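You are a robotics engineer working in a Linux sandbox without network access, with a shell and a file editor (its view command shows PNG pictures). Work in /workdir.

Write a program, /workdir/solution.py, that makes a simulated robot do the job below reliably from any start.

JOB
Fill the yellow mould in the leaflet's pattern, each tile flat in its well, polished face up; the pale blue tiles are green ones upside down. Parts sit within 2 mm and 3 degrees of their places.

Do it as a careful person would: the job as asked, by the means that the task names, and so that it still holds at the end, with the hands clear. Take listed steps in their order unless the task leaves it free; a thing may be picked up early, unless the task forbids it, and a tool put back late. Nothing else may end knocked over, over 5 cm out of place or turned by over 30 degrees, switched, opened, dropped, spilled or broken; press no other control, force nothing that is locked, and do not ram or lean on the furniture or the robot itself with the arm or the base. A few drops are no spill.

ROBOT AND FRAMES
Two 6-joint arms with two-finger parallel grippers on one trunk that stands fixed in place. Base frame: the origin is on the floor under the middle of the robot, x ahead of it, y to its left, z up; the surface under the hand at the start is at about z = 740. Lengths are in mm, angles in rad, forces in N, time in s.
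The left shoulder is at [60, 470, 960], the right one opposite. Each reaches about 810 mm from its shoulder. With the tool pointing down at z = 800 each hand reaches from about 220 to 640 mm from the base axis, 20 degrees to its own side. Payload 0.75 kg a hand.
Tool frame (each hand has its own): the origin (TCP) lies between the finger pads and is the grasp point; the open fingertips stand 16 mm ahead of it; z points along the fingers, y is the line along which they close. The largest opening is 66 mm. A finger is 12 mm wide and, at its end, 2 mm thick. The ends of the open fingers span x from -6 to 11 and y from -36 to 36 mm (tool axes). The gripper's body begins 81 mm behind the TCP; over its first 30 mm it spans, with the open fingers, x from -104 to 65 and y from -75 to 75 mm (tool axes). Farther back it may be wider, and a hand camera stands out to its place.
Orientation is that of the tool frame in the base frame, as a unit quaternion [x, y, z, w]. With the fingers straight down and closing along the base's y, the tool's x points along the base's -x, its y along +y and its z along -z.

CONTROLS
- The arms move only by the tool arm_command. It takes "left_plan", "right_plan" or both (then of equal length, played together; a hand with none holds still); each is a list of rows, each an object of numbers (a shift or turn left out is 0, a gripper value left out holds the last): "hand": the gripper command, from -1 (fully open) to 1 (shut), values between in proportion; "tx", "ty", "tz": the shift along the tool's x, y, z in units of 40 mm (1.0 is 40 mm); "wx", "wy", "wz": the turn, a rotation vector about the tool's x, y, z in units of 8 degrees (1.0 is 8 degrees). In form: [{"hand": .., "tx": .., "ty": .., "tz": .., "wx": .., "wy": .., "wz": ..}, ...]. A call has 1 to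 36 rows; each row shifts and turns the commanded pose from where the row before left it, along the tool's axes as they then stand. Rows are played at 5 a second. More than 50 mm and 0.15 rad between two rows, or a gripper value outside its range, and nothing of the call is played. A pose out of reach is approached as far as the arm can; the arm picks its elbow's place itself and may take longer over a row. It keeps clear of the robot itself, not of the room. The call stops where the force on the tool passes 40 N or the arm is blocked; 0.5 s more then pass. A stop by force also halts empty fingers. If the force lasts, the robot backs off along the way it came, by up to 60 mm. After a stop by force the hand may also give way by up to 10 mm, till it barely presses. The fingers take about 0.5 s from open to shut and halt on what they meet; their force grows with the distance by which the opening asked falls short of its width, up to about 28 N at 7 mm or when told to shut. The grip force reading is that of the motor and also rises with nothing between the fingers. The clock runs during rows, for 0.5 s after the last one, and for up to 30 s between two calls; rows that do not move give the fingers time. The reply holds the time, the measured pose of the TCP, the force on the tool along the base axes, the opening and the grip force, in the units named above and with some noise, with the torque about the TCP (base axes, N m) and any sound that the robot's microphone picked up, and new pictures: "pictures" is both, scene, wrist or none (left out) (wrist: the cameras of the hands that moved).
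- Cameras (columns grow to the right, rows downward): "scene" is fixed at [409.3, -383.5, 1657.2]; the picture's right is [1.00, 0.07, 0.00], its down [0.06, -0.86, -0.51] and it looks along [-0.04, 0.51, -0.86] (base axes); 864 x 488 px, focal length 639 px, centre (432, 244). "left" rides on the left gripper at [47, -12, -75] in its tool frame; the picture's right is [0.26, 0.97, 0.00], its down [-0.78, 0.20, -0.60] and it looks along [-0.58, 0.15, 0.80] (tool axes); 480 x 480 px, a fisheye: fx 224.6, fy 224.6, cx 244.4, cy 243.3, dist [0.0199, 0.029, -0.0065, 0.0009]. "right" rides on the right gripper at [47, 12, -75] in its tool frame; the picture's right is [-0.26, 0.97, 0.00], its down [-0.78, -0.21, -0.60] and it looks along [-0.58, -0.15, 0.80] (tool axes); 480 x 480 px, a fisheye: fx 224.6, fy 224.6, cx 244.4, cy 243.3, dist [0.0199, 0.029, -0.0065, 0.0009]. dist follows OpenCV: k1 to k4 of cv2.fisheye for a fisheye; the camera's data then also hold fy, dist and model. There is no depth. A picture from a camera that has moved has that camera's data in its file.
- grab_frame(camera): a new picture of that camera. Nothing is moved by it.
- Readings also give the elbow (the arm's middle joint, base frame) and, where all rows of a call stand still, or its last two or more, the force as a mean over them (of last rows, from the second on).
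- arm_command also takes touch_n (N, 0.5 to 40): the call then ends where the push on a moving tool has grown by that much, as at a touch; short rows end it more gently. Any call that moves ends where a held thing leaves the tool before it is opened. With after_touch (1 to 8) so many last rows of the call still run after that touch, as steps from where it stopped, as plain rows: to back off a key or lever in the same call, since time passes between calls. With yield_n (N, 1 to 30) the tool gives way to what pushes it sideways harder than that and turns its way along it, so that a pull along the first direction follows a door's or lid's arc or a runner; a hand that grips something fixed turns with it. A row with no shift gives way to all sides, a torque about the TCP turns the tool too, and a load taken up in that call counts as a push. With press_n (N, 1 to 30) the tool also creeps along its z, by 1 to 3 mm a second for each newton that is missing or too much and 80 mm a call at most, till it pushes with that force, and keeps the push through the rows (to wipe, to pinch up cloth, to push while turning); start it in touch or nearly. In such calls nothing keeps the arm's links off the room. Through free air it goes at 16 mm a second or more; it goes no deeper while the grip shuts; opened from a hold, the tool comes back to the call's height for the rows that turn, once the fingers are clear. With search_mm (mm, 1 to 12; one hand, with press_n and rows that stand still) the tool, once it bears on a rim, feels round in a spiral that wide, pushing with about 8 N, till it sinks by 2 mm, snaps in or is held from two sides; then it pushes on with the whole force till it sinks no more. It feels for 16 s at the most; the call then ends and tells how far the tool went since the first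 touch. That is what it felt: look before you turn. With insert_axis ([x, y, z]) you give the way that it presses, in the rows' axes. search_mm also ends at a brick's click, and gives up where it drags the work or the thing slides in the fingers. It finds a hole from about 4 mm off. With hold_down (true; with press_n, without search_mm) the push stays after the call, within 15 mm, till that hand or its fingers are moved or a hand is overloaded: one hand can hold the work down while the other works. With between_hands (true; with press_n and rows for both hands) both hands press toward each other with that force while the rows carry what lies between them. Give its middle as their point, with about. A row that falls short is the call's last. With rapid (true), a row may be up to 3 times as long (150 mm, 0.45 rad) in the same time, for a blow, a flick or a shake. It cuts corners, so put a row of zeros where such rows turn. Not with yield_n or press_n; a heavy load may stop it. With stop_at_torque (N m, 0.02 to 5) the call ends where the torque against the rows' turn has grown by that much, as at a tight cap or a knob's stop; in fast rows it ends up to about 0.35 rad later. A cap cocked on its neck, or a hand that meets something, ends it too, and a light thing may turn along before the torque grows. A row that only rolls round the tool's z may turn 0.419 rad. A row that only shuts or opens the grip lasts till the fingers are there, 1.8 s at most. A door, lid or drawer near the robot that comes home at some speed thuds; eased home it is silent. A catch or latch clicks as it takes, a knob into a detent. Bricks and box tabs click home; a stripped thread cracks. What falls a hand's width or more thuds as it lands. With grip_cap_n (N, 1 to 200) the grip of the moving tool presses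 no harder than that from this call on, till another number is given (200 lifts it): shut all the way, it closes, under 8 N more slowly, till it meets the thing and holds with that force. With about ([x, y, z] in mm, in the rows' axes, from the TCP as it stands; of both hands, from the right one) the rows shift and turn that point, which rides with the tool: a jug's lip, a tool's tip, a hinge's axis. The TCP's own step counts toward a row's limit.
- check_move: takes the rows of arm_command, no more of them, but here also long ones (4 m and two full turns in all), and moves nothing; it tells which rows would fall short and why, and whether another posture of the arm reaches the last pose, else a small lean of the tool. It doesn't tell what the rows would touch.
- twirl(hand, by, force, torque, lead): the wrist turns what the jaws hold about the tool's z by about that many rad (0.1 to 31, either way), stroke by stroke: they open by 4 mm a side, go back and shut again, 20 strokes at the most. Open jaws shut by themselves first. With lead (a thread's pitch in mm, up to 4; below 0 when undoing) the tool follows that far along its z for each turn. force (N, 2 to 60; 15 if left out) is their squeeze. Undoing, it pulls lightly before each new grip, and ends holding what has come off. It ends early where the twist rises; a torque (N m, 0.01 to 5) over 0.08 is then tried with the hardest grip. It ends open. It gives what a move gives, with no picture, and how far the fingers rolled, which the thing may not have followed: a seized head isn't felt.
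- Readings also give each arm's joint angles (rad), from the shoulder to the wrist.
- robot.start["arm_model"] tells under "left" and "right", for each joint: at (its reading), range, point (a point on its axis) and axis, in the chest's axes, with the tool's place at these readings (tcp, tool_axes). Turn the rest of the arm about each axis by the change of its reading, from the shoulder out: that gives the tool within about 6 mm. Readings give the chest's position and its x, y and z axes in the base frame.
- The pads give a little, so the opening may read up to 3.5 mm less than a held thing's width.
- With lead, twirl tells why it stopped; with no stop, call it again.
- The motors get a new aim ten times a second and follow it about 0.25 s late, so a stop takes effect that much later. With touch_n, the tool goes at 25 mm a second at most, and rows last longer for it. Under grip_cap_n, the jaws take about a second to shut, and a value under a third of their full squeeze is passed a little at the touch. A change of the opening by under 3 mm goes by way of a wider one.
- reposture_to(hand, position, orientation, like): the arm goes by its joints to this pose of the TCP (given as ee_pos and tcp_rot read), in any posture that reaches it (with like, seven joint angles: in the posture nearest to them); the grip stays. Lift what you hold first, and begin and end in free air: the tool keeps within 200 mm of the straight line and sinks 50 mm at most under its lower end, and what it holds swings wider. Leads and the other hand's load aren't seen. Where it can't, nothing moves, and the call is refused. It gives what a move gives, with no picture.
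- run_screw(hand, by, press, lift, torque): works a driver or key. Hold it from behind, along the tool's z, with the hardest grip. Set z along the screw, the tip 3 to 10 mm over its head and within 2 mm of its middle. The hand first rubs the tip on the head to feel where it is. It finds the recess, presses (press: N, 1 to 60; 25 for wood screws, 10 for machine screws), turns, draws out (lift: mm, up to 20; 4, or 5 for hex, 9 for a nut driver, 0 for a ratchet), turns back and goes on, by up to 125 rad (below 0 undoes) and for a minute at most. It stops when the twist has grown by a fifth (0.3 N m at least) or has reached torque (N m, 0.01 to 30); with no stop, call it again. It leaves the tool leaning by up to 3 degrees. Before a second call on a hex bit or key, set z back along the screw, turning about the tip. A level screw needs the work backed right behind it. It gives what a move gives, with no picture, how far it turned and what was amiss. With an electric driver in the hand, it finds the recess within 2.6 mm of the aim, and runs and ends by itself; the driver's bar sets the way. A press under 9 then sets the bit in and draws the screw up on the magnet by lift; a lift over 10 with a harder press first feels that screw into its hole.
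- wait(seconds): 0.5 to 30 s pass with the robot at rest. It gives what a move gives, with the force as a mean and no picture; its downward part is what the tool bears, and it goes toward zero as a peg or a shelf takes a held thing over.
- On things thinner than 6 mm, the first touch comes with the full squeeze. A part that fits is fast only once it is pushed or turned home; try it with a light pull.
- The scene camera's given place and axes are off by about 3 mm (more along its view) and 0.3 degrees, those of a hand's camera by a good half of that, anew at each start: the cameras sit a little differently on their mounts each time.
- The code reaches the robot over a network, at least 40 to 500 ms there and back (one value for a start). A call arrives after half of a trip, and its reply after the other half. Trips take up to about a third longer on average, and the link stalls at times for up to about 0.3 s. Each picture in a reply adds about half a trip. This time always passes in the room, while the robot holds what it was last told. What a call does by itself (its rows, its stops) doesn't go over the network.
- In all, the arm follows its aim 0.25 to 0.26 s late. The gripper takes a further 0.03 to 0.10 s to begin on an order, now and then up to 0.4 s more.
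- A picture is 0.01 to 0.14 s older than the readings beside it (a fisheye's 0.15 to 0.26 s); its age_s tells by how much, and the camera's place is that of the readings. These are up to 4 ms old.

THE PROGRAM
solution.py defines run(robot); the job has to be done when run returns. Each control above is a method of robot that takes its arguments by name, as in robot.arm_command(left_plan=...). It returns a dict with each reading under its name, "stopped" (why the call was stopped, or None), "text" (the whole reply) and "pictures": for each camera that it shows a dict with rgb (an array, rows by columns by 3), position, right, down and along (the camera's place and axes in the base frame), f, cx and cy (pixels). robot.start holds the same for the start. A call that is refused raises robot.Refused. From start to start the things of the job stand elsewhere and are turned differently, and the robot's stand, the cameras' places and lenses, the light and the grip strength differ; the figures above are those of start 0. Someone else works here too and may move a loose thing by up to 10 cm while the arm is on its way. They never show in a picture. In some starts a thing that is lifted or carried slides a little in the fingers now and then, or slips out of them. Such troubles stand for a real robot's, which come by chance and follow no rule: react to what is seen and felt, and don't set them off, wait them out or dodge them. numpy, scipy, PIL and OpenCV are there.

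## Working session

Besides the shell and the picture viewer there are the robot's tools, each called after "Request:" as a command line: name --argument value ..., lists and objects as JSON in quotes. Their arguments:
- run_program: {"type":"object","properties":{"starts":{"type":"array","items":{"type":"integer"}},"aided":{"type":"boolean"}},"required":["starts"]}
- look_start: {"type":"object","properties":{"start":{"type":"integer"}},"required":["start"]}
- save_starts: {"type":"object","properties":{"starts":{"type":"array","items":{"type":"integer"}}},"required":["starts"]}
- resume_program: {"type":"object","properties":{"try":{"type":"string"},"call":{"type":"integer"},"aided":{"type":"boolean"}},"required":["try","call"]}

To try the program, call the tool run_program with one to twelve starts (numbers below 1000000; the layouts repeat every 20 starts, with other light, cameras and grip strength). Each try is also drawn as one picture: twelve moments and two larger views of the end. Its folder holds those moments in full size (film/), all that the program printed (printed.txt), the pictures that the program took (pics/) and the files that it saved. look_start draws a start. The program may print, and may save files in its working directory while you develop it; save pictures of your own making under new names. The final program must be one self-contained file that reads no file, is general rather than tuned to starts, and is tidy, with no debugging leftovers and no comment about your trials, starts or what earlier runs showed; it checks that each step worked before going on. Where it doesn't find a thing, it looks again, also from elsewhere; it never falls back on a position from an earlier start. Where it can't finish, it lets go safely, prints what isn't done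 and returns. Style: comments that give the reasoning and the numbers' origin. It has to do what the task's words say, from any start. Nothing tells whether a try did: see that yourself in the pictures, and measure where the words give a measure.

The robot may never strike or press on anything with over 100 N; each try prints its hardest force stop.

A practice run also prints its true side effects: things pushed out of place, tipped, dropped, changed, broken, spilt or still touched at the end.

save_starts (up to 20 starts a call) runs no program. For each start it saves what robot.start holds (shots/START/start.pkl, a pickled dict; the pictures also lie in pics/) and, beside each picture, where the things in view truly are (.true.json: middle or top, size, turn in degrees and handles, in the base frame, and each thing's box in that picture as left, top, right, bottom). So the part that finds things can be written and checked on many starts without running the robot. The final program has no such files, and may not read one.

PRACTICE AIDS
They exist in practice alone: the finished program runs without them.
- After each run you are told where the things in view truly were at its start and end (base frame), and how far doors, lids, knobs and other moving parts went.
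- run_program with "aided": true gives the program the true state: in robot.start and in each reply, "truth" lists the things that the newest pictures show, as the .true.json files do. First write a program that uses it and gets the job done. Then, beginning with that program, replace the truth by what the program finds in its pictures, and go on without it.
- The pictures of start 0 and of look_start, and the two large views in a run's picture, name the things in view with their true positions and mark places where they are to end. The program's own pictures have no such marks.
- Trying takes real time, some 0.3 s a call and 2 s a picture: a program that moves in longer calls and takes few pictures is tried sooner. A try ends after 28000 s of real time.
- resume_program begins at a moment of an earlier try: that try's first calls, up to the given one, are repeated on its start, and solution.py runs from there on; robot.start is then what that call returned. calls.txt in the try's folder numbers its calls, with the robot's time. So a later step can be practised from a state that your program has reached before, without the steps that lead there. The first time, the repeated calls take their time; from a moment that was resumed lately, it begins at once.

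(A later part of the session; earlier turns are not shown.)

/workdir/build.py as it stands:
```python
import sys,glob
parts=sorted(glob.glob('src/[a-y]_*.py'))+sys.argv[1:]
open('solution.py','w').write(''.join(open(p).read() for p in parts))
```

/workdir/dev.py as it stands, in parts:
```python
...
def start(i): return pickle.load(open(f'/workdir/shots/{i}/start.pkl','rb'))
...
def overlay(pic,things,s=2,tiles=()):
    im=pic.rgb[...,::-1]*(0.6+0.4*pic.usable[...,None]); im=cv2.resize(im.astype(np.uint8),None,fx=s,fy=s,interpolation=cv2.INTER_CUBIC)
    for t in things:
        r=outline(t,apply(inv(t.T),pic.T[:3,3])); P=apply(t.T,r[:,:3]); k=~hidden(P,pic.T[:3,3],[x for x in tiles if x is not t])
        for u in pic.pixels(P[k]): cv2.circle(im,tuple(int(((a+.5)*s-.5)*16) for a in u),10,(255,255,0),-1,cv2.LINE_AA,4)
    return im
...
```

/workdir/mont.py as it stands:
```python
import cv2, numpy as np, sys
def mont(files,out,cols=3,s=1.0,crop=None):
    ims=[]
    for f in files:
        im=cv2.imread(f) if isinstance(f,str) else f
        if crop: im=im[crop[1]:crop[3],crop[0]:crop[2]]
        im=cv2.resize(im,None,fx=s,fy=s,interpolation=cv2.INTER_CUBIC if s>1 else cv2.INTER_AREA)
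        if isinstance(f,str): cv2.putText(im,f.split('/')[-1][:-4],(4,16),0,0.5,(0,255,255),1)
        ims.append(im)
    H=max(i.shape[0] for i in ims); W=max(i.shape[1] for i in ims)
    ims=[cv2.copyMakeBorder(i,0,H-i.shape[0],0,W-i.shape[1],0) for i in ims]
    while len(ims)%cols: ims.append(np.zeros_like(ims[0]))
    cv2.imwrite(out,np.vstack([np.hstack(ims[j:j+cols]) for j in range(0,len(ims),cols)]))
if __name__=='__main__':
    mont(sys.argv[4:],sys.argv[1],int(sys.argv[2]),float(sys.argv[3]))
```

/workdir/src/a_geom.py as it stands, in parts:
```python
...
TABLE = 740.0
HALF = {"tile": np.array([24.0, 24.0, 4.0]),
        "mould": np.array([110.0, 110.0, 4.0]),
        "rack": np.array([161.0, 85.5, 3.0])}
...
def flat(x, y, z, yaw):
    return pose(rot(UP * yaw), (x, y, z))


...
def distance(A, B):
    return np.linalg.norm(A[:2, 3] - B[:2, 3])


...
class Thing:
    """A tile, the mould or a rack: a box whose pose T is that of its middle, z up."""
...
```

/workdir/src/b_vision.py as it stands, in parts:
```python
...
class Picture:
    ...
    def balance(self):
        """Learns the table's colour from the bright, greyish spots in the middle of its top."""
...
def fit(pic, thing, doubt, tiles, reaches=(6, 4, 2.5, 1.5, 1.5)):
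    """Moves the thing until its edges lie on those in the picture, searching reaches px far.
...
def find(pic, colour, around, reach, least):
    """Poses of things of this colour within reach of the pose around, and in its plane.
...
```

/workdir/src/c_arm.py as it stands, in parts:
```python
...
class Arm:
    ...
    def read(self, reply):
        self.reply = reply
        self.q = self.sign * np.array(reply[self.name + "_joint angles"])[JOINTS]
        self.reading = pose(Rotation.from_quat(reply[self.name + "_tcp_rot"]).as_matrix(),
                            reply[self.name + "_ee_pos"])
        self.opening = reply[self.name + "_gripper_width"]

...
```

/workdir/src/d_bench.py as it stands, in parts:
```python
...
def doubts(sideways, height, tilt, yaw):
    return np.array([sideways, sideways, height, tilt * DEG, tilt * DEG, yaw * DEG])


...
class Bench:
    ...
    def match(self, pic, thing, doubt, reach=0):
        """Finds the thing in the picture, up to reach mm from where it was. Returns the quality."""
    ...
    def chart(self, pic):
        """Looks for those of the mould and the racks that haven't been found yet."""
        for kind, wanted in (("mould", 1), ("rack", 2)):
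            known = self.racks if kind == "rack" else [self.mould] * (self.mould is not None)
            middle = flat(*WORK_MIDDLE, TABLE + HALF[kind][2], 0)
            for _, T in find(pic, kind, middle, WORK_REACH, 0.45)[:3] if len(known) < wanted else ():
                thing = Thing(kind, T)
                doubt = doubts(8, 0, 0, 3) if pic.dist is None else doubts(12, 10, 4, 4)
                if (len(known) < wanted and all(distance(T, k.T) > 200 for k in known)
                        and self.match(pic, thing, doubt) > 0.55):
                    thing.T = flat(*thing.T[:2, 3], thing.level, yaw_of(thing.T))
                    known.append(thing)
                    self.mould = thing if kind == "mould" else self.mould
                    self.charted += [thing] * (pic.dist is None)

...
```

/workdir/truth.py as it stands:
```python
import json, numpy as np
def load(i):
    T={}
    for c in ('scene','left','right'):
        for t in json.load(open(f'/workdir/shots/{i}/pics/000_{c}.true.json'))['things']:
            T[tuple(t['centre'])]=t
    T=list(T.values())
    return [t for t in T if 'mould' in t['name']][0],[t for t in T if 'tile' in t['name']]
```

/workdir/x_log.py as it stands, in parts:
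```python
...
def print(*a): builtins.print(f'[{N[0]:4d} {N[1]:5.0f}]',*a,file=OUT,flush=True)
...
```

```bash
                height = np.maximum(height, (thing.outside(P) < 1) * thing.corners()[:, 2].max())
        return height

    def best_side(self, arm, T, lean, tile=None):
        """(effort, side) of the easiest grasp at T; of a tile, one where the fingers have room."""
        tips = TIP + [(x, y, 0) for x in (-TIP_HALF, TIP_HALF) for y in (-34, -27, 27, 34)]
        options = []
        for side in range(4):
            G = grasp_pose(T, side, lean)
            effort = arm.effort(G, grasp_pose(T, side, lean, HOVER))
            if tile and effort < np.inf:
                effort += 8 * max(0, (self.obstacles(apply(G, tips), tile) - apply(G, tips)[:, 2]).max())
            options.append((effort, side))
        return min(options)

    def best_lean(self, arm, *places):
        """(cost, lean) of the least lean with which the arm can hold a tile at all these poses."""
        for lean in LEANS:
            effort = 0
            for T in places:
                effort += self.best_side(arm, T, lean)[0]
                if effort == np.inf:
                    break
            else:
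                return (lean / DEG) ** 2 / 25 + effort, lean
        return np.inf, 0

    def grip(self, arm, tile, side, lean):
        """From over the tile, guides the open fingers down beside it and shuts them."""
        self.sight(arm, tile, 30)
        for _ in range(7):
            miss = inv(grasp_pose(tile.T, side, lean)) @ arm.pose
            along, across, high = turn(0, lean, 0)[:3, :3] @ (apply(miss, TIP) - TIP)
            turned = np.linalg.norm(rotvec(miss[:3, :3])) / DEG
            if abs(high) < 1.0 and abs(across) < 2.5 and abs(along) < 3.5 and turned < 2:
                break
            if np.hypot(along, across) > 12 or turned > 8:
                if arm.posture(grasp_pose(tile.T, side, lean)) is None:
                    raise Trouble("the tile isn't where it can be gripped so")
                arm.step(grasp_pose(tile.T, side, lean, HOVER))
                self.sight(arm, tile, 15)
            else:
                arm.settle(grasp_pose(tile.T, side, lean), (2, 2, 0.7, 1.5), tile.T[:3, :3])
                self.sight(arm, tile)
        else:
            raise Trouble("the fingers don't get to the tile")
        arm.play([arm.aim], SHUT, still=0)
        if not 44 < arm.opening < 50:
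            raise Trouble("the grip missed the tile")
        # Shutting centres the tile between the fingers and squares it with them.
        grasp = inv(arm.pose) @ tile.T
        across = max(itertools.chain(grasp[:3, :2].T, -grasp[:3, :2].T), key=lambda axis: axis[1])
        normal = grasp[:3, 2]
        arm.grasp = pose(rot(normal * (np.cross(across, (0, 1, 0)) @ normal)) @ grasp[:3, :3],
                         grasp[:3, 3] * (1, 0, 1))
        arm.held = tile

    def pick(self, arm, tile, lean):
        side = self.best_side(arm, tile.T, lean, tile)[1]
        self.go(arm, grasp_pose(tile.T, side, lean, HOVER), grip_for(PICK_OPENING))
        self.grip(arm, tile, side, lean)
        self.loose.remove(tile)
        tile.level = None
        arm.step(raised(arm.pose, 25))

    def let_go(self, arm, away):
        arm.held = None
        arm.play([arm.aim], grip_for(PICK_OPENING - 3), still=1)
        arm.step(shift(*away) @ arm.pose)

    def carry(self, arm, T, above):
        """Brings the tile over the pose T, turned by the quarter turns that suit the arm best."""
        def tool(quarter, dz):
            return raised(T @ turn(0, 0, quarter * np.pi / 2) @ inv(arm.grasp), dz)

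        quarter = min(range(4), key=lambda k: arm.effort(tool(k, 0), tool(k, above)))
        self.go(arm, tool(quarter, above))
        arm.grasp = arm.grasp @ turn(0, 0, -quarter * np.pi / 2)

    def insert(self, arm, well):
        tile, mould = arm.held, self.mould

        def move(sideways, height, within):
            goal = entry(mould, well, sideways, height) @ inv(arm.grasp)
            if arm.stretch(goal) > MAX_STRETCH + 25:
                raise Trouble("the well is out of reach")
            arm.settle(goal, within, mould.T[:3, :3])
            self.sight(arm, mould)

        def state():
            T = inv(placed(mould, well)) @ tile.T
            corner = apply(T, LOW_CORNER)
            return (corner[:2] * LOW - 24, corner[2] + WELL_FLOOR + 4 - RIB_TOP,
                    abs(yaw_of(T @ inv(TILT))) / DEG)

        self.carry(arm, entry(mould, well, 0, 0), 22)
        self.sight(arm, mould, 30)
        if np.linalg.norm(state()[0]) > 15:
            move(0, 22, (3, 3, 3, 2))
        dipped = False
        for _ in range(14):
            sideways, height, turned = state()
            lined_up = sideways.max() < 0.7 and sideways.min() > -1.9 and turned < 0.9
            if height < -0.9 and sideways.min() > -0.35 and turned < 1.3:
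                break
            if height < -0.9:
                move(np.where(sideways < 0.3, 1.0, sideways), IN_WELL, (2, 2, 1.2, 1))
            elif lined_up and height < ABOVE_RIBS + 2.5:
                move(-0.5, IN_WELL, (2, 2, 1.0, 1.5))
            else:
                move(-0.5, ABOVE_RIBS, (0.9, 0.9, 1.5, 0.7))
        else:
            raise Trouble("the tile doesn't go into its well")
        self.let_go(arm, 25 * UP)
        self.check_seated(arm, tile, well)

    def check_seated(self, arm, tile, well):
        mould = self.mould
        tile.T, tile.in_well = placed(mould, well), True
        mould.filled[well] = tile
        pic = self.sight(arm, mould)
        tile.T = placed(mould, well)
        score = self.match(pic, tile, doubts(1.5, 2, 3, 1.5))
        off = inv(placed(mould, well)) @ tile.T
        if score > 0.5 and off[2, 3] < 1.3 and tilt_of(off) < 2.7 * DEG and abs(off[:2, 3]).max() < 1.6:
            return
        del mould.filled[well]
        tile.in_well = False
        self.loose.append(tile)
        print("not seated", well)

    def relay_spot(self, arm, lean, pickup=()):
        """A free place where this arm can put a tile down and the other one can take it."""
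        other, things = self.other(arm), self.racks + [self.mould]
        spots = [rack.T @ shift(x, y, RAIL_TOP + 4 - rack.T[2, 3]) for rack in self.racks
                 for x, y in SLOTS]
        for x, y in itertools.product(np.arange(self.near_edge + 40, 520, 20), range(-200, 201, 20)):
            if all(thing.outside((x, y)) > 65 for thing in things):
                yaw = np.arctan2(y - other.shoulder[1], x - other.shoulder[0])
                spots.append(flat(x, y, TABLE + 4, wrap(yaw, np.pi / 2)))
        spots = [T for T in spots if all(distance(T, tile.T) > 70 for tile in self.loose)]
        spots.sort(key=lambda T: max(np.linalg.norm(T[:2, 3] - other.shoulder[:2]),
                                     np.linalg.norm(T[:2, 3] - arm.shoulder[:2]) - 60))
        for T in spots:
            if self.best_side(arm, T, lean)[0] < np.inf:
                return T
        return None

    def set_down(self, arm, spot):
        tile = arm.held
        beside = min(self.racks + [self.mould], key=lambda thing: thing.outside(spot[:3, 3]))
        place = inv(beside.T) @ spot
        self.carry(arm, spot, 35)
        self.sight(arm, beside, 20)
        spot = beside.T @ place
        arm.settle(raised(spot, 0.3) @ inv(arm.grasp), (3, 3, 1, 2), np.eye(3))
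        self.let_go(arm, 30 * UP)
        tile.T, tile.level = spot, spot[2, 3]
        self.loose.append(tile)

    def hand_over(self, giver, lean):
        """Turns the held tile over: the other hand takes it from below, across the first grip."""
        tile, taker = giver.held, self.other(giver)
        over = turn(np.pi, 0, 0)
        facing = shift(400, 0, 910) @ turn(-giver.side * np.pi / 2, 0, 0)
        across = int(abs(giver.grasp[1, 1]) > 0.7)
        options = []
        for roll, side in itertools.product(np.arange(8) * np.pi / 4, (across, across + 2)):
            T = facing @ turn(0, 0, roll)
            G = grasp_pose(T @ over, side, lean)
            effort = giver.effort(T @ inv(giver.grasp)) + taker.effort(G, shift(0, 60 * taker.side, 0) @ G)
            options.append((effort, roll, side))
        _, roll, side = min(options)
        self.park(taker)
        self.parked.clear()
        giver.travel(facing @ turn(0, 0, roll) @ inv(giver.grasp), 910)
        self.check_held(giver, giver.look())
        turned = Thing("green", tile.T @ over)
        turned.level = None
        taker.travel(grasp_pose(turned.T, side, lean, 110), 910, grip_for(66))
        taker.step(grasp_pose(turned.T, side, lean, HOVER + 10))
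        self.grip(taker, turned, side, lean)
        self.let_go(giver, 60 * tile.T[:3, 2])
        taker.step(shift(*60 * turned.T[:3, 2]) @ taker.pose)

    def fill(self, well, colour):
        """Makes the next move toward filling this well."""
        target = entry(self.mould, well, 0, 0)
        options = []
        for tile, arm in itertools.product(self.loose, self.arms):
            other = self.other(arm)
            bonus = 100 * (self.mould.outside(tile.T[:3, 3]) < 24) + 8 * (arm is self.right)
            if tile.colour == colour:
                cost, lean = self.best_lean(arm, tile.T, target)
                options.append((cost - bonus, "place", arm, tile, lean))
            if tile.colour == colour or (tile.colour, colour) == ("blue", "green"):
                cost, lean = self.best_lean(arm, tile.T)
                cost += 45 + self.best_lean(other, target)[0] / 2
                options.append((cost - bonus, "flip" if tile.colour == "blue" else "relay", arm, tile, lean))
        cost, how, arm, tile, lean = min(options, key=lambda option: option[0], default=[np.inf] * 5)
        if cost == np.inf:
            raise Trouble(f"no {colour} tile can be brought to the next well")
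        if how == "relay":
            for lean in LEANS:
                spot = self.relay_spot(arm, lean) if self.best_side(arm, tile.T, lean)[0] < np.inf else None
                if spot is not None:
                    break
        print(well, colour, how, arm.name, round(lean / DEG))
        self.pick(arm, tile, lean)
        if how == "relay":
            return self.set_down(arm, spot)
        if how == "flip":
            self.hand_over(arm, self.best_lean(self.other(arm), target)[1])
            arm = self.other(arm)
        self.insert(arm, well)

    def recover(self):
        for arm in self.arms:
            arm.held = None
            arm.play([arm.aim], OPEN)
            arm.step(arm.pose @ shift(0, 0, -30))
        self.survey()

    def work(self):
        self.first_map()
        self.near_edge = min(thing.corners()[:, 0].min() for thing in self.racks + [self.mould])
        self.survey()
        names = dict(R="red", G="green", C="cream")
        pattern = {(3 - r, 3 - c): names[k] for r, row in enumerate("RGGC GRCG GCRG CGGR".split())
                   for c, k in enumerate(row)}
        for _ in range(60):
            empty = [well for well in WELLS if well not in self.mould.filled]
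            if not empty:
                break
            try:
                self.fill(empty[0], pattern[empty[0]])
            except Trouble as trouble:
                print("trouble:", trouble)
                self.recover()
        for arm in self.arms:
            self.park(arm)


def run(robot):
    Job(robot).work()
EOF
cat > x_log.py <<'EOF'


# ---- development log
import pickle, time, traceback, builtins
np.set_printoptions(precision=1, suppress=True, linewidth=170, floatmode='fixed')
LOG=[]; OUT=open('log.txt','w'); N=[0,0.0]
def print(*a): builtins.print(f'[{N[0]:4d} {N[1]:5.0f}]',*a,file=OUT,flush=True)
def fmt(d): return f"{d[:3]} {d[3:]/DEG}"
class Proxy:
    def __init__(s,r): s._r=r; s.start=r.start; s.Refused=r.Refused
    def __getattr__(s,k):
        def f(**kw):
            r=getattr(s._r,k)(**kw); N[0]+=1; N[1]=r.get('t',N[1])
            if r.get('stopped'): print('STOPPED',r['stopped'])
            return r
        return f
def patch(cls,name):
    def deco(g):
        old=getattr(cls,name); setattr(cls,name,lambda *a,**k:g(old,*a,**k))
    return deco
@patch(Arm,'look')
def _(old,arm):
    pic=old(arm); pic.n=N[0]; pic.arm=arm.name
    LOG.append(dict(k='look',n=N[0],arm=arm.name,q=arm.q,reading=arm.reading,cam=pic.T,mount=arm.mount,opening=arm.opening,table=arm.table,grasp=arm.grasp if arm.held else None)); return pic
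@patch(Arm,'play')
def _(old,arm,aims,*a,**k):
    q,aim=arm.q,arm.aim
    try: return old(arm,aims,*a,**k)
    finally: LOG.append(dict(k='play',n=N[0],arm=arm.name,q0=q,aim0=aim,q=arm.q,aim=arm.aim,steps=len(aims),lag=arm.lag.copy(),force=arm.reply[arm.name+'_ft_force'],opening=arm.opening,grip=arm.reply[arm.name+'_grasp_force']))
@patch(Arm,'step')
def _(old,arm,T):
    p=arm.pose; want=arm.joints_for(T,arm.q); old(arm,T); LOG[-1].update(want=want,goal=T,pose=arm.pose,pose0=p)
    print('      step',(T[:3,3]-p[:3,3]),'miss',fmt(difference(arm.pose,T)),'F',np.array(arm.reply[arm.name+'_ft_force']))
@patch(Bench,'match')
def _(old,self,pic,thing,doubt,reach=0):
    b=thing.T; r=old(self,pic,thing,doubt,reach)
    LOG.append(dict(k='match',n=getattr(pic,'n',0),cam=pic.T,table=pic.table,colour=thing.colour,before=b,after=thing.T,doubt=doubt,reach=reach,score=r,filled=list(thing.filled),in_well=thing.in_well,
        held=any(a.held is thing for a in self.arms),loose=[t.T for t in self.loose if t is not thing]))
    if not getattr(self,'quiet',0): print('    match',thing.colour,'held' if LOG[-1]['held'] else 'well' if thing.in_well else '',reach,f'{r:.2f}',fmt(difference(thing.T,b)))
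    return r
@patch(Bench,'scan')
def _(old,self,*a):
    self.quiet=1; r=old(self,*a); self.quiet=0; print('  scan',[(t.colour[0],round(float(s),2),int(t.T[0,3]),int(t.T[1,3])) for s,t in r]); return r
@patch(Bench,'sight')
def _(old,self,arm,thing,*a):
    r=old(self,arm,thing,*a)
    if arm.held and thing is self.mould and getattr(self,'cur',None):
        T=inv(placed(thing,self.cur))@arm.held.T; c=apply(T,LOW_CORNER)
        print('   state',c[:2]*LOW-24,f'h {c[2]+WELL_FLOOR+4-RIB_TOP:.1f}',rotvec((T@inv(TILT))[:3,:3])/DEG,f'depth {4-apply(inv(arm.grasp),TIP)[2]:.1f}')
    return r
for _n in ('pick','insert','set_down','hand_over','let_go','survey','recover','grip'):
    def _f(old,self,*a,_n=_n):
        print(' ',_n)
        if _n=='insert': self.cur=a[1]
        if _n=='set_down': self.cur=None
        r=old(self,*a)
        if _n=='survey': print('  loose',len(self.loose),[(t.colour[0],int(t.T[0,3]),int(t.T[1,3]),t.level) for t in self.loose])
        if _n=='grip': print('  gripped',a[0].opening,f'depth {4-apply(inv(a[0].grasp),TIP)[2]:.1f}')
        return r
    patch(Job,_n)(_f)
class Enough(Exception): pass
_run=run
def run(robot):
    try: _run(Proxy(robot))
    except Enough: pass
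    except Exception: print(traceback.format_exc()); builtins.print('CRASH',traceback.format_exc()[-300:])
    finally: pickle.dump(LOG,open('log.pkl','wb'))
EOF
cat > e5.py <<'EOF'

@patch(Job,'fill')
def _(old,self,well,colour):
    if N[1]>330: raise Enough
    return old(self,well,colour)
@patch(Job,'recover')
def _(old,self):
    self.rec=getattr(self,'rec',0)+1
    if self.rec>2: raise Enough
    return old(self)
EOF
sed -i 's/^PATCH=.*//' dev.py
cat > t19.py <<'EOF'
from dev import *
RK=pickle.load(open('racks.pkl','rb'))
for i in range(20):
    class R: start=start(i)
    j=Job(R); m,ts=load(i); t0=time.time(); p=Picture(R.start['pictures']['scene']); p.balance(); j.chart(p)
    o=f'{i} '
    if j.mould: o+=f"M {j.mould.T[:2,3]-m['centre'][:2]} {wrap(yaw_of(j.mould.T)/DEG-m['yaw'],90):.1f}"
    for r in j.racks:
        k=min(RK[i],key=lambda T:distance(T,r.T)); o+=f" R {r.T[:2,3]-k[:2,3]} {wrap(yaw_of(r.T)-yaw_of(k),np.pi)/DEG:.1f}"
    print(o,round(time.time()-t0,1))
EOF
python3 t19.py
```

```text
0 M [ 0.97 -2.65] 0.3 2.3
1 M [5.27 3.96] -0.3 R [4.31 5.95] -0.7 R [5.3  3.09] 0.2 1.8
2 M [10.55  3.7 ] -1.3 R [7.39 2.  ] -0.3 2.3
3 M [ 2.84 -4.7 ] 0.1 R [ 3.81 -6.3 ] 0.0 1.7
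4 M [4.8  5.27] 0.5 R [4.96 5.95] -0.3 2.0
5 M [-3.23 -1.92] 0.4 R [-2.32  0.44] -0.9 R [-2.84 -2.74] 0.1 2.2
6 M [7.08 0.78] -0.2 R [6.9  5.19] -0.4 R [6.75 3.12] -0.5 2.4
7  R [ 2.33 -1.93] -0.5 R [ 2.73 -4.56] 0.2 2.6
8 M [-1.05 -0.5 ] 0.1 2.7
9  R [13.29 -5.02] -0.1 R [11.8  -1.29] -0.4 2.6
10  2.2
11 M [ 7.79 -5.24] -0.3 R [ 8.39 -4.28] -0.7 R [ 7.83 -5.92] -0.8 1.7
12  R [-1.1   1.23] 0.3 R [0.18 5.3 ] -0.8 2.2
13 M [ 9.62 -2.03] -0.2 R [11.37 -1.02] -1.0 R [10.28 -1.46] -0.3 1.8
14 M [ 11.17 -10.85] -0.4 2.2
15 M [ 2.43 -0.6 ] -0.3 R [4.1  0.48] -1.1 3.0
16  2.5
17 M [-0.89 -0.89] 0.2 2.3
18  R [3.01 8.7 ] 0.1 2.9
19 M [0.33 2.93] 0.8 R [0.28 2.91] -0.6 2.0
```

```bash
cd /workdir && cat > t20.py <<'EOF'
from dev import *
RK=pickle.load(open('racks.pkl','rb')); ims=[]
for i in (0,7,9,10,12,14,16,17,18):
    m,ts=load(i); p=Picture(start(i)['pictures']['scene']); p.balance(); o=f'{i}'; th=[]
    for kind in('mould','rack'):
        for s,T in find(p,kind,flat(*WORK_MIDDLE,TABLE+HALF[kind][2],0),WORK_REACH,.45)[:3]:
            t=Thing(kind,T); sh=fit(p,t,doubts(8,0,0,3),[],(5,3,2,1.5,1.5)); o+=f' {kind[0]} {s:.2f} {sh.round(1)}'; th.append(t)
    print(o)
    if i in(7,10,16,9): ims.append(overlay(p,th,2)[100:850,300:1400])
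mont(ims,'v/a.png',2,.8)
EOF
python3 t20.py
```

```text
0 m 0.85 [1.  1.  0.9 0.5] r 0.80 [1.  0.7 0.3 1. ] r 0.62 [1.  0.6 0.2 1. ]
7 m 0.89 [1.  0.1 1.  1. ] r 0.87 [1. 1. 1. 1.] r 0.66 [1.  1.  1.  0.8]
9 m 0.87 [1.  1.  0.2 0.1] r 0.81 [1.  1.  0.6 1. ] r 0.64 [0.7 0.5 1.  1. ]
10 m 0.90 [0.4 0.  1.  1. ] r 0.86 [0.  1.  1.  0.9] r 0.55 [1.  1.  0.2 0.5]
12 m 0.81 [1.  1.  0.9 0.1] r 0.70 [0.5 1.  1.  1. ] r 0.63 [1.  0.7 1.  1. ]
14 m 0.86 [1. 1. 1. 1.] r 0.83 [0.  1.  1.  0.7] r 0.58 [0.1 1.  0.9 0.6]
16 m 0.94 [1.  1.  0.2 1. ] r 0.86 [0. 1. 1. 1.] r 0.65 [0.3 1.  1.  0.9]
17 m 0.95 [1. 1. 1. 1.] r 0.92 [0. 1. 1. 1.] r 0.50 [1.  1.  0.1 0.5]
18 m 0.46 [0.4 0.3 0.3 0.6] r 0.68 [1.  1.  0.6 1. ]
```

View /workdir/v/a.png

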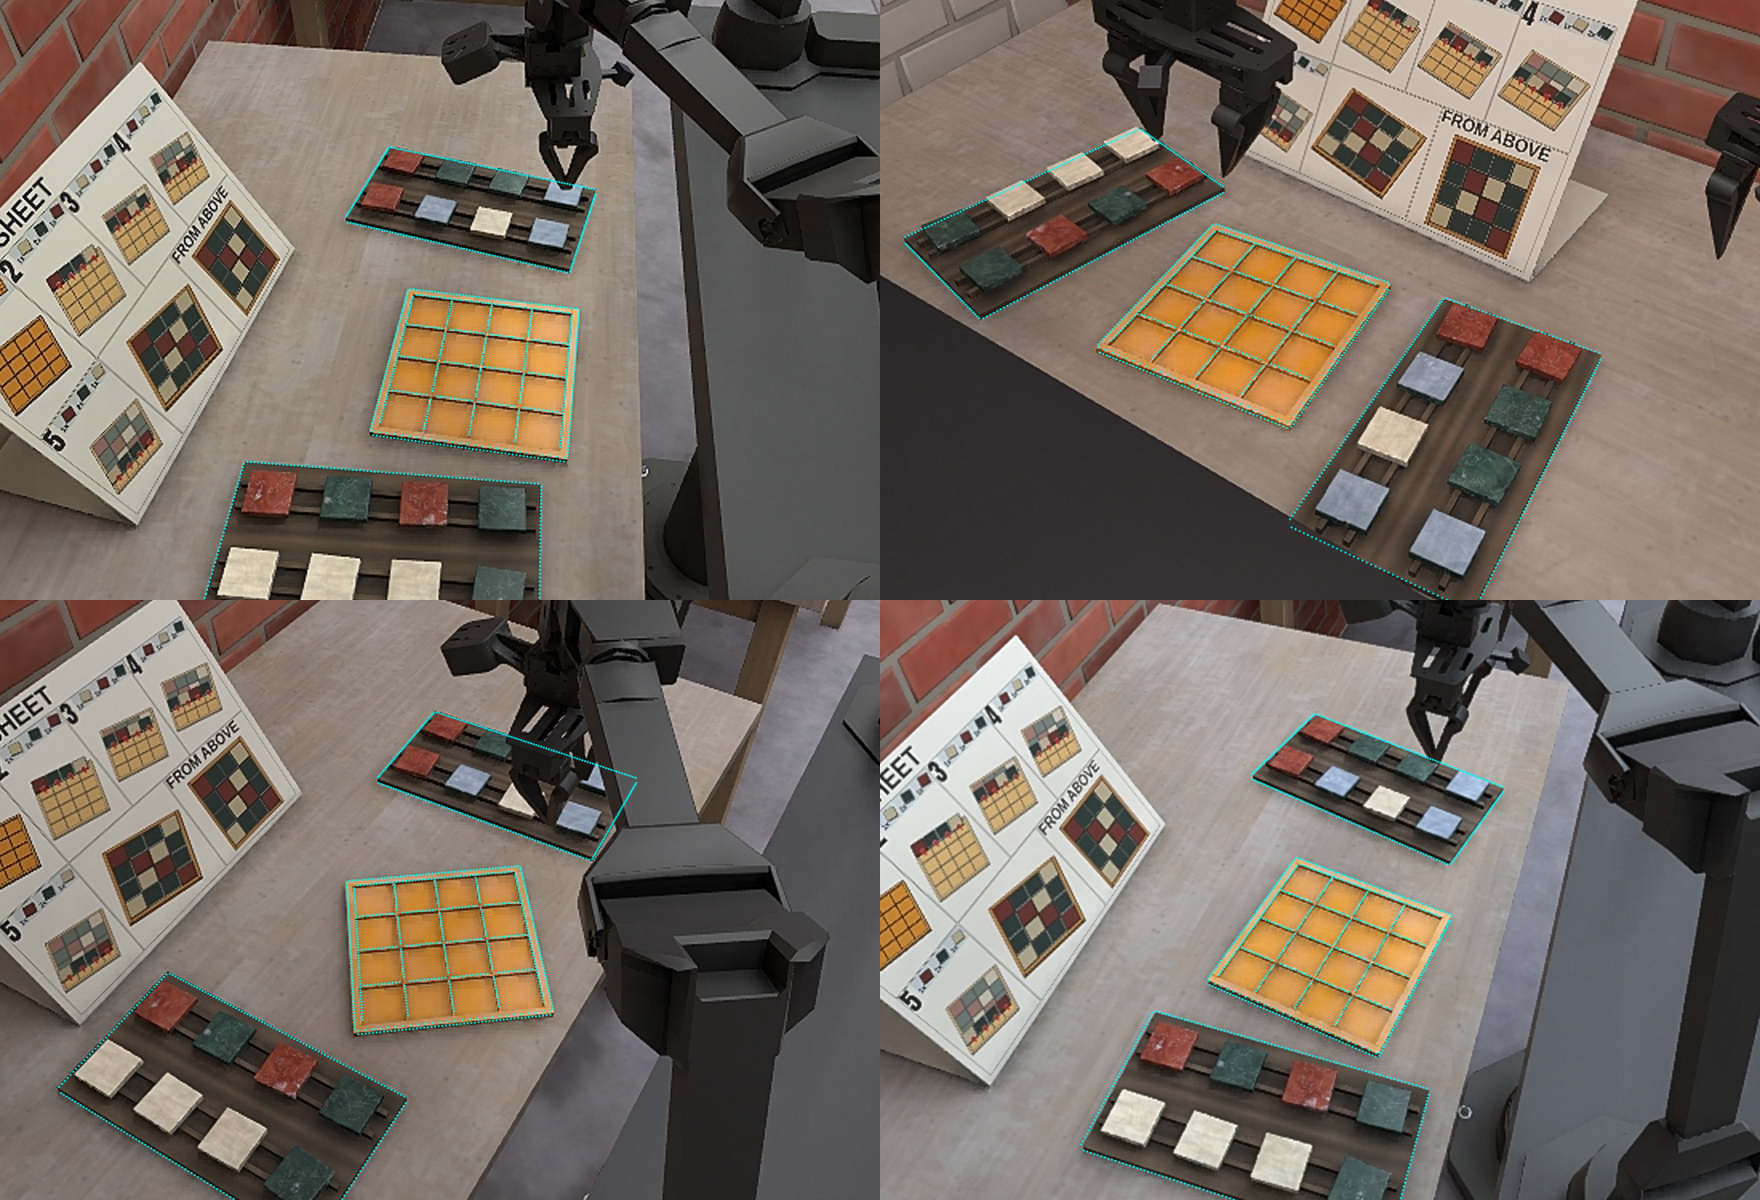

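```bash
cd /workdir && python3 - <<'EOF'
d=open('src/d_bench.py').read()
d=d.replace('''                if (len(known) < wanted and all(distance(T, k.T) > 200 for k in known)
                        and self.match(pic, thing, doubt) > 0.55):
''','''                if (len(known) < wanted and all(distance(T, k.T) > 200 for k in known)
                        and np.nansum(fit(pic, thing, doubt, [])) > 2.2):
''')
open('src/d_bench.py','w').write(d)
EOF
python3 t19.py | cut -c1-90 | awk '{n=gsub(/R \[/,"R ["); printf "%s %s %d | ", $1,$2,n}'; python3 build.py x_log.py e5.py
```

```text
0 M 2 | 1 M 2 | 2 M 2 | 3 M 2 | 4 M 2 | 5 M 2 | 6 M 2 | 7 M 2 | 8 M 2 | 9 M 2 | 10 M 2 | 11 M 2 | 12 M 2 | 13 M 2 | 14 M 2 | 15 M 2 | 16 M 2 | 17 M 2 | 18 R 1 | 19 M 2 | 
```

Request:
run_program --starts '[0,4,7,17]'

```text
start 0: the program ran to its end; ended at 7 s after 3 calls; force stops 0; side effects: none; picture: runs/007_start0/film.png
truly, at the start (base frame, mm): sample mould middle [412.0, 215.0, 744.0], turned 7.0 degrees; red mosaic tile middle [588.0, 491.0, 760.0], turned -76.0 degrees; green mosaic tile middle [355.0, 435.0, 760.0], turned -75.0 degrees; green mosaic tile middle [493.0, -27.0, 760.0], turned -99.0 degrees; cream mosaic tile middle [491.0, 558.0, 760.0], turned -79.0 degrees; green mosaic tile middle [335.0, 522.0, 760.0], turned -82.0 degrees; red mosaic tile middle [572.0, -41.0, 760.0], turned -94.0 degrees; cream mosaic tile middle [413.0, 539.0, 760.0], turned -76.0 degrees; green mosaic tile middle [510.0, 472.0, 760.0], turned -75.0 degrees; green mosaic tile middle [322.0, -93.0, 760.0], turned -97.0 degrees; cream mosaic tile middle [414.0, -16.0, 760.0], turned -96.0 degrees; red mosaic tile middle [433.0, 454.0, 760.0], turned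 -74.0 degrees; green mosaic tile middle [401.0, -103.0, 760.0], turned -100.0 degrees; cream mosaic tile middle [569.0, 576.0, 760.0], turned -78.0 degrees; green mosaic tile middle [334.0, -6.0, 760.0], turned -96.0 degrees; green mosaic tile middle [481.0, -114.0, 760.0], turned -97.0 degrees
truly, at the end (base frame, mm): sample mould middle [412.0, 215.0, 744.0], turned 7.0 degrees; red mosaic tile middle [588.0, 491.0, 760.0], turned -76.0 degrees; green mosaic tile middle [355.0, 435.0, 760.0], turned -75.0 degrees; green mosaic tile middle [493.0, -27.0, 760.0], turned -99.0 degrees; cream mosaic tile middle [491.0, 558.0, 760.0], turned -79.0 degrees; green mosaic tile middle [335.0, 522.0, 760.0], turned -82.0 degrees; red mosaic tile middle [572.0, -41.0, 760.0], turned -94.0 degrees; cream mosaic tile middle [413.0, 539.0, 760.0], turned -76.0 degrees; green mosaic tile middle [510.0, 472.0, 760.0], turned -75.0 degrees; green mosaic tile middle [322.0, -93.0, 760.0], turned -97.0 degrees; cream mosaic tile middle [414.0, -16.0, 760.0], turned -96.0 degrees; red mosaic tile middle [433.0, 454.0, 760.0], turned -74.0 degrees; green mosaic tile middle [401.0, -103.0, 760.0], turned -100.0 degrees; cream mosaic tile middle [569.0, 576.0, 760.0], turned -78.0 degrees; green mosaic tile middle [334.0, -6.0, 760.0], turned -96.0 degrees; green mosaic tile middle [481.0, -114.0, 760.0], turned -97.0 degrees
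CRASH ab_frame(camera=self.name))
    ~~~~~~~~~^^^^^^^^^^^^^^^^^^^^^^^^^^^^^^^^^^^^^^^^^
  File "solution.py", line 455, in read
    self.q = self.sign * np.array(reply[self.name + "_joint angles"])[JOINTS]
                                  ~~~~~^^^^^^^^^^^^^^^^^^^^^^^^^^^^^
KeyError: 'left_joint angles'

start 4: the program ran to its end; ended at 7 s after 3 calls; force stops 0; side effects: none; picture: runs/007_start4/film.png
truly, at the start (base frame, mm): sample mould middle [428.0, 104.0, 744.0], turned 86.0 degrees; red mosaic tile middle [540.0, 331.0, 760.0], turned -99.0 degrees; green mosaic tile middle [303.0, 369.0, 760.0], turned -98.0 degrees; green mosaic tile middle [412.0, -112.0, 760.0], turned -87.0 degrees; cream mosaic tile middle [476.0, 430.0, 760.0], turned -102.0 degrees; green mosaic tile middle [318.0, 456.0, 760.0], turned -104.0 degrees; red mosaic tile middle [492.0, -109.0, 760.0], turned -82.0 degrees; cream mosaic tile middle [397.0, 442.0, 760.0], turned -98.0 degrees; green mosaic tile middle [461.0, 343.0, 760.0], turned -98.0 degrees; green mosaic tile middle [258.0, -212.0, 760.0], turned -85.0 degrees; cream mosaic tile middle [332.0, -117.0, 760.0], turned -84.0 degrees; red mosaic tile middle [382.0, 356.0, 760.0], turned -96.0 degrees; green mosaic tile middle [338.0, -205.0, 760.0], turned -88.0 degrees; cream mosaic tile middle [555.0, 417.0, 760.0], turned -100.0 degrees; green mosaic tile middle [252.0, -125.0, 760.0], turned -84.0 degrees; green mosaic tile middle [418.0, -200.0, 760.0], turned -85.0 degrees
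truly, at the end (base frame, mm): sample mould middle [428.0, 104.0, 744.0], turned 86.0 degrees; red mosaic tile middle [540.0, 331.0, 760.0], turned -99.0 degrees; green mosaic tile middle [303.0, 369.0, 760.0], turned -98.0 degrees; green mosaic tile middle [412.0, -112.0, 760.0], turned -87.0 degrees; cream mosaic tile middle [476.0, 430.0, 760.0], turned -102.0 degrees; green mosaic tile middle [318.0, 456.0, 760.0], turned -104.0 degrees; red mosaic tile middle [492.0, -109.0, 760.0], turned -82.0 degrees; cream mosaic tile middle [397.0, 442.0, 760.0], turned -98.0 degrees; green mosaic tile middle [461.0, 343.0, 760.0], turned -98.0 degrees; green mosaic tile middle [258.0, -212.0, 760.0], turned -85.0 degrees; cream mosaic tile middle [332.0, -117.0, 760.0], turned -84.0 degrees; red mosaic tile middle [382.0, 356.0, 760.0], turned -96.0 degrees; green mosaic tile middle [338.0, -205.0, 760.0], turned -88.0 degrees; cream mosaic tile middle [555.0, 417.0, 760.0], turned -100.0 degrees; green mosaic tile middle [252.0, -125.0, 760.0], turned -84.0 degrees; green mosaic tile middle [418.0, -200.0, 760.0], turned -85.0 degrees
CRASH ab_frame(camera=self.name))
    ~~~~~~~~~^^^^^^^^^^^^^^^^^^^^^^^^^^^^^^^^^^^^^^^^^
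  File "solution.py", line 455, in read
    self.q = self.sign * np.array(reply[self.name + "_joint angles"])[JOINTS]
                                  ~~~~~^^^^^^^^^^^^^^^^^^^^^^^^^^^^^
KeyError: 'left_joint angles'

start 7: the program ran to its end; ended at 8 s after 3 calls; force stops 0; side effects: none; picture: runs/007_start7/film.png
truly, at the start (base frame, mm): sample mould middle [418.0, 126.0, 744.0], turned 178.0 degrees; red mosaic tile middle [616.0, 327.0, 760.0], turned -87.0 degrees; green mosaic tile middle [376.0, 314.0, 760.0], turned -85.0 degrees; green mosaic tile middle [507.0, -128.0, 760.0], turned -102.0 degrees; cream mosaic tile middle [532.0, 410.0, 760.0], turned -90.0 degrees; green mosaic tile middle [372.0, 403.0, 760.0], turned -92.0 degrees; red mosaic tile middle [585.0, -145.0, 760.0], turned -97.0 degrees; cream mosaic tile middle [452.0, 405.0, 760.0], turned -86.0 degrees; green mosaic tile middle [536.0, 323.0, 760.0], turned -86.0 degrees; green mosaic tile middle [333.0, -185.0, 760.0], turned -100.0 degrees; cream mosaic tile middle [429.0, -113.0, 760.0], turned -99.0 degrees; red mosaic tile middle [456.0, 319.0, 760.0], turned -84.0 degrees; green mosaic tile middle [412.0, -199.0, 760.0], turned -103.0 degrees; cream mosaic tile middle [612.0, 414.0, 760.0], turned -88.0 degrees; green mosaic tile middle [350.0, -99.0, 760.0], turned -99.0 degrees; green mosaic tile middle [491.0, -214.0, 760.0], turned -100.0 degrees
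truly, at the end (base frame, mm): sample mould middle [418.0, 126.0, 744.0], turned 178.0 degrees; red mosaic tile middle [616.0, 327.0, 760.0], turned -87.0 degrees; green mosaic tile middle [376.0, 314.0, 760.0], turned -85.0 degrees; green mosaic tile middle [507.0, -128.0, 760.0], turned -102.0 degrees; cream mosaic tile middle [532.0, 410.0, 760.0], turned -90.0 degrees; green mosaic tile middle [372.0, 403.0, 760.0], turned -92.0 degrees; red mosaic tile middle [585.0, -145.0, 760.0], turned -97.0 degrees; cream mosaic tile middle [452.0, 405.0, 760.0], turned -86.0 degrees; green mosaic tile middle [536.0, 323.0, 760.0], turned -86.0 degrees; green mosaic tile middle [333.0, -185.0, 760.0], turned -100.0 degrees; cream mosaic tile middle [429.0, -113.0, 760.0], turned -99.0 degrees; red mosaic tile middle [456.0, 319.0, 760.0], turned -84.0 degrees; green mosaic tile middle [412.0, -199.0, 760.0], turned -103.0 degrees; cream mosaic tile middle [612.0, 414.0, 760.0], turned -88.0 degrees; green mosaic tile middle [350.0, -99.0, 760.0], turned -99.0 degrees; green mosaic tile middle [491.0, -214.0, 760.0], turned -100.0 degrees
CRASH ab_frame(camera=self.name))
    ~~~~~~~~~^^^^^^^^^^^^^^^^^^^^^^^^^^^^^^^^^^^^^^^^^
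  File "solution.py", line 455, in read
    self.q = self.sign * np.array(reply[self.name + "_joint angles"])[JOINTS]
                                  ~~~~~^^^^^^^^^^^^^^^^^^^^^^^^^^^^^
KeyError: 'left_joint angles'

start 17: the program ran to its end; ended at 7 s after 3 calls; force stops 0; side effects: none; picture: runs/007_start17/film.png
truly, at the start (base frame, mm): sample mould middle [403.0, 102.0, 744.0], turned -87.0 degrees; red mosaic tile middle [543.0, 285.0, 760.0], turned -93.0 degrees; green mosaic tile middle [303.0, 299.0, 760.0], turned -92.0 degrees; green mosaic tile middle [472.0, -220.0, 760.0], turned -104.0 degrees; cream mosaic tile middle [469.0, 377.0, 760.0], turned -96.0 degrees; green mosaic tile middle [309.0, 388.0, 760.0], turned -99.0 degrees; red mosaic tile middle [549.0, -241.0, 760.0], turned -99.0 degrees; cream mosaic tile middle [389.0, 381.0, 760.0], turned -93.0 degrees; green mosaic tile middle [463.0, 290.0, 760.0], turned -92.0 degrees; green mosaic tile middle [296.0, -271.0, 760.0], turned -102.0 degrees; cream mosaic tile middle [394.0, -202.0, 760.0], turned -101.0 degrees; red mosaic tile middle [383.0, 295.0, 760.0], turned -90.0 degrees; green mosaic tile middle [374.0, -288.0, 760.0], turned -105.0 degrees; cream mosaic tile middle [549.0, 372.0, 760.0], turned -95.0 degrees; green mosaic tile middle [316.0, -185.0, 760.0], turned -101.0 degrees; green mosaic tile middle [452.0, -306.0, 760.0], turned -102.0 degrees
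truly, at the end (base frame, mm): sample mould middle [403.0, 102.0, 744.0], turned -87.0 degrees; red mosaic tile middle [543.0, 285.0, 760.0], turned -93.0 degrees; green mosaic tile middle [303.0, 299.0, 760.0], turned -92.0 degrees; green mosaic tile middle [472.0, -220.0, 760.0], turned -104.0 degrees; cream mosaic tile middle [469.0, 377.0, 760.0], turned -96.0 degrees; green mosaic tile middle [309.0, 388.0, 760.0], turned -99.0 degrees; red mosaic tile middle [549.0, -241.0, 760.0], turned -99.0 degrees; cream mosaic tile middle [389.0, 381.0, 760.0], turned -93.0 degrees; green mosaic tile middle [463.0, 290.0, 760.0], turned -92.0 degrees; green mosaic tile middle [296.0, -271.0, 760.0], turned -102.0 degrees; cream mosaic tile middle [394.0, -202.0, 760.0], turned -101.0 degrees; red mosaic tile middle [383.0, 295.0, 760.0], turned -90.0 degrees; green mosaic tile middle [374.0, -288.0, 760.0], turned -105.0 degrees; cream mosaic tile middle [549.0, 372.0, 760.0], turned -95.0 degrees; green mosaic tile middle [316.0, -185.0, 760.0], turned -101.0 degrees; green mosaic tile middle [452.0, -306.0, 760.0], turned -102.0 degrees
CRASH ab_frame(camera=self.name))
    ~~~~~~~~~^^^^^^^^^^^^^^^^^^^^^^^^^^^^^^^^^^^^^^^^^
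  File "solution.py", line 455, in read
    self.q = self.sign * np.array(reply[self.name + "_joint angles"])[JOINTS]
                                  ~~~~~^^^^^^^^^^^^^^^^^^^^^^^^^^^^^
KeyError: 'left_joint angles'
```

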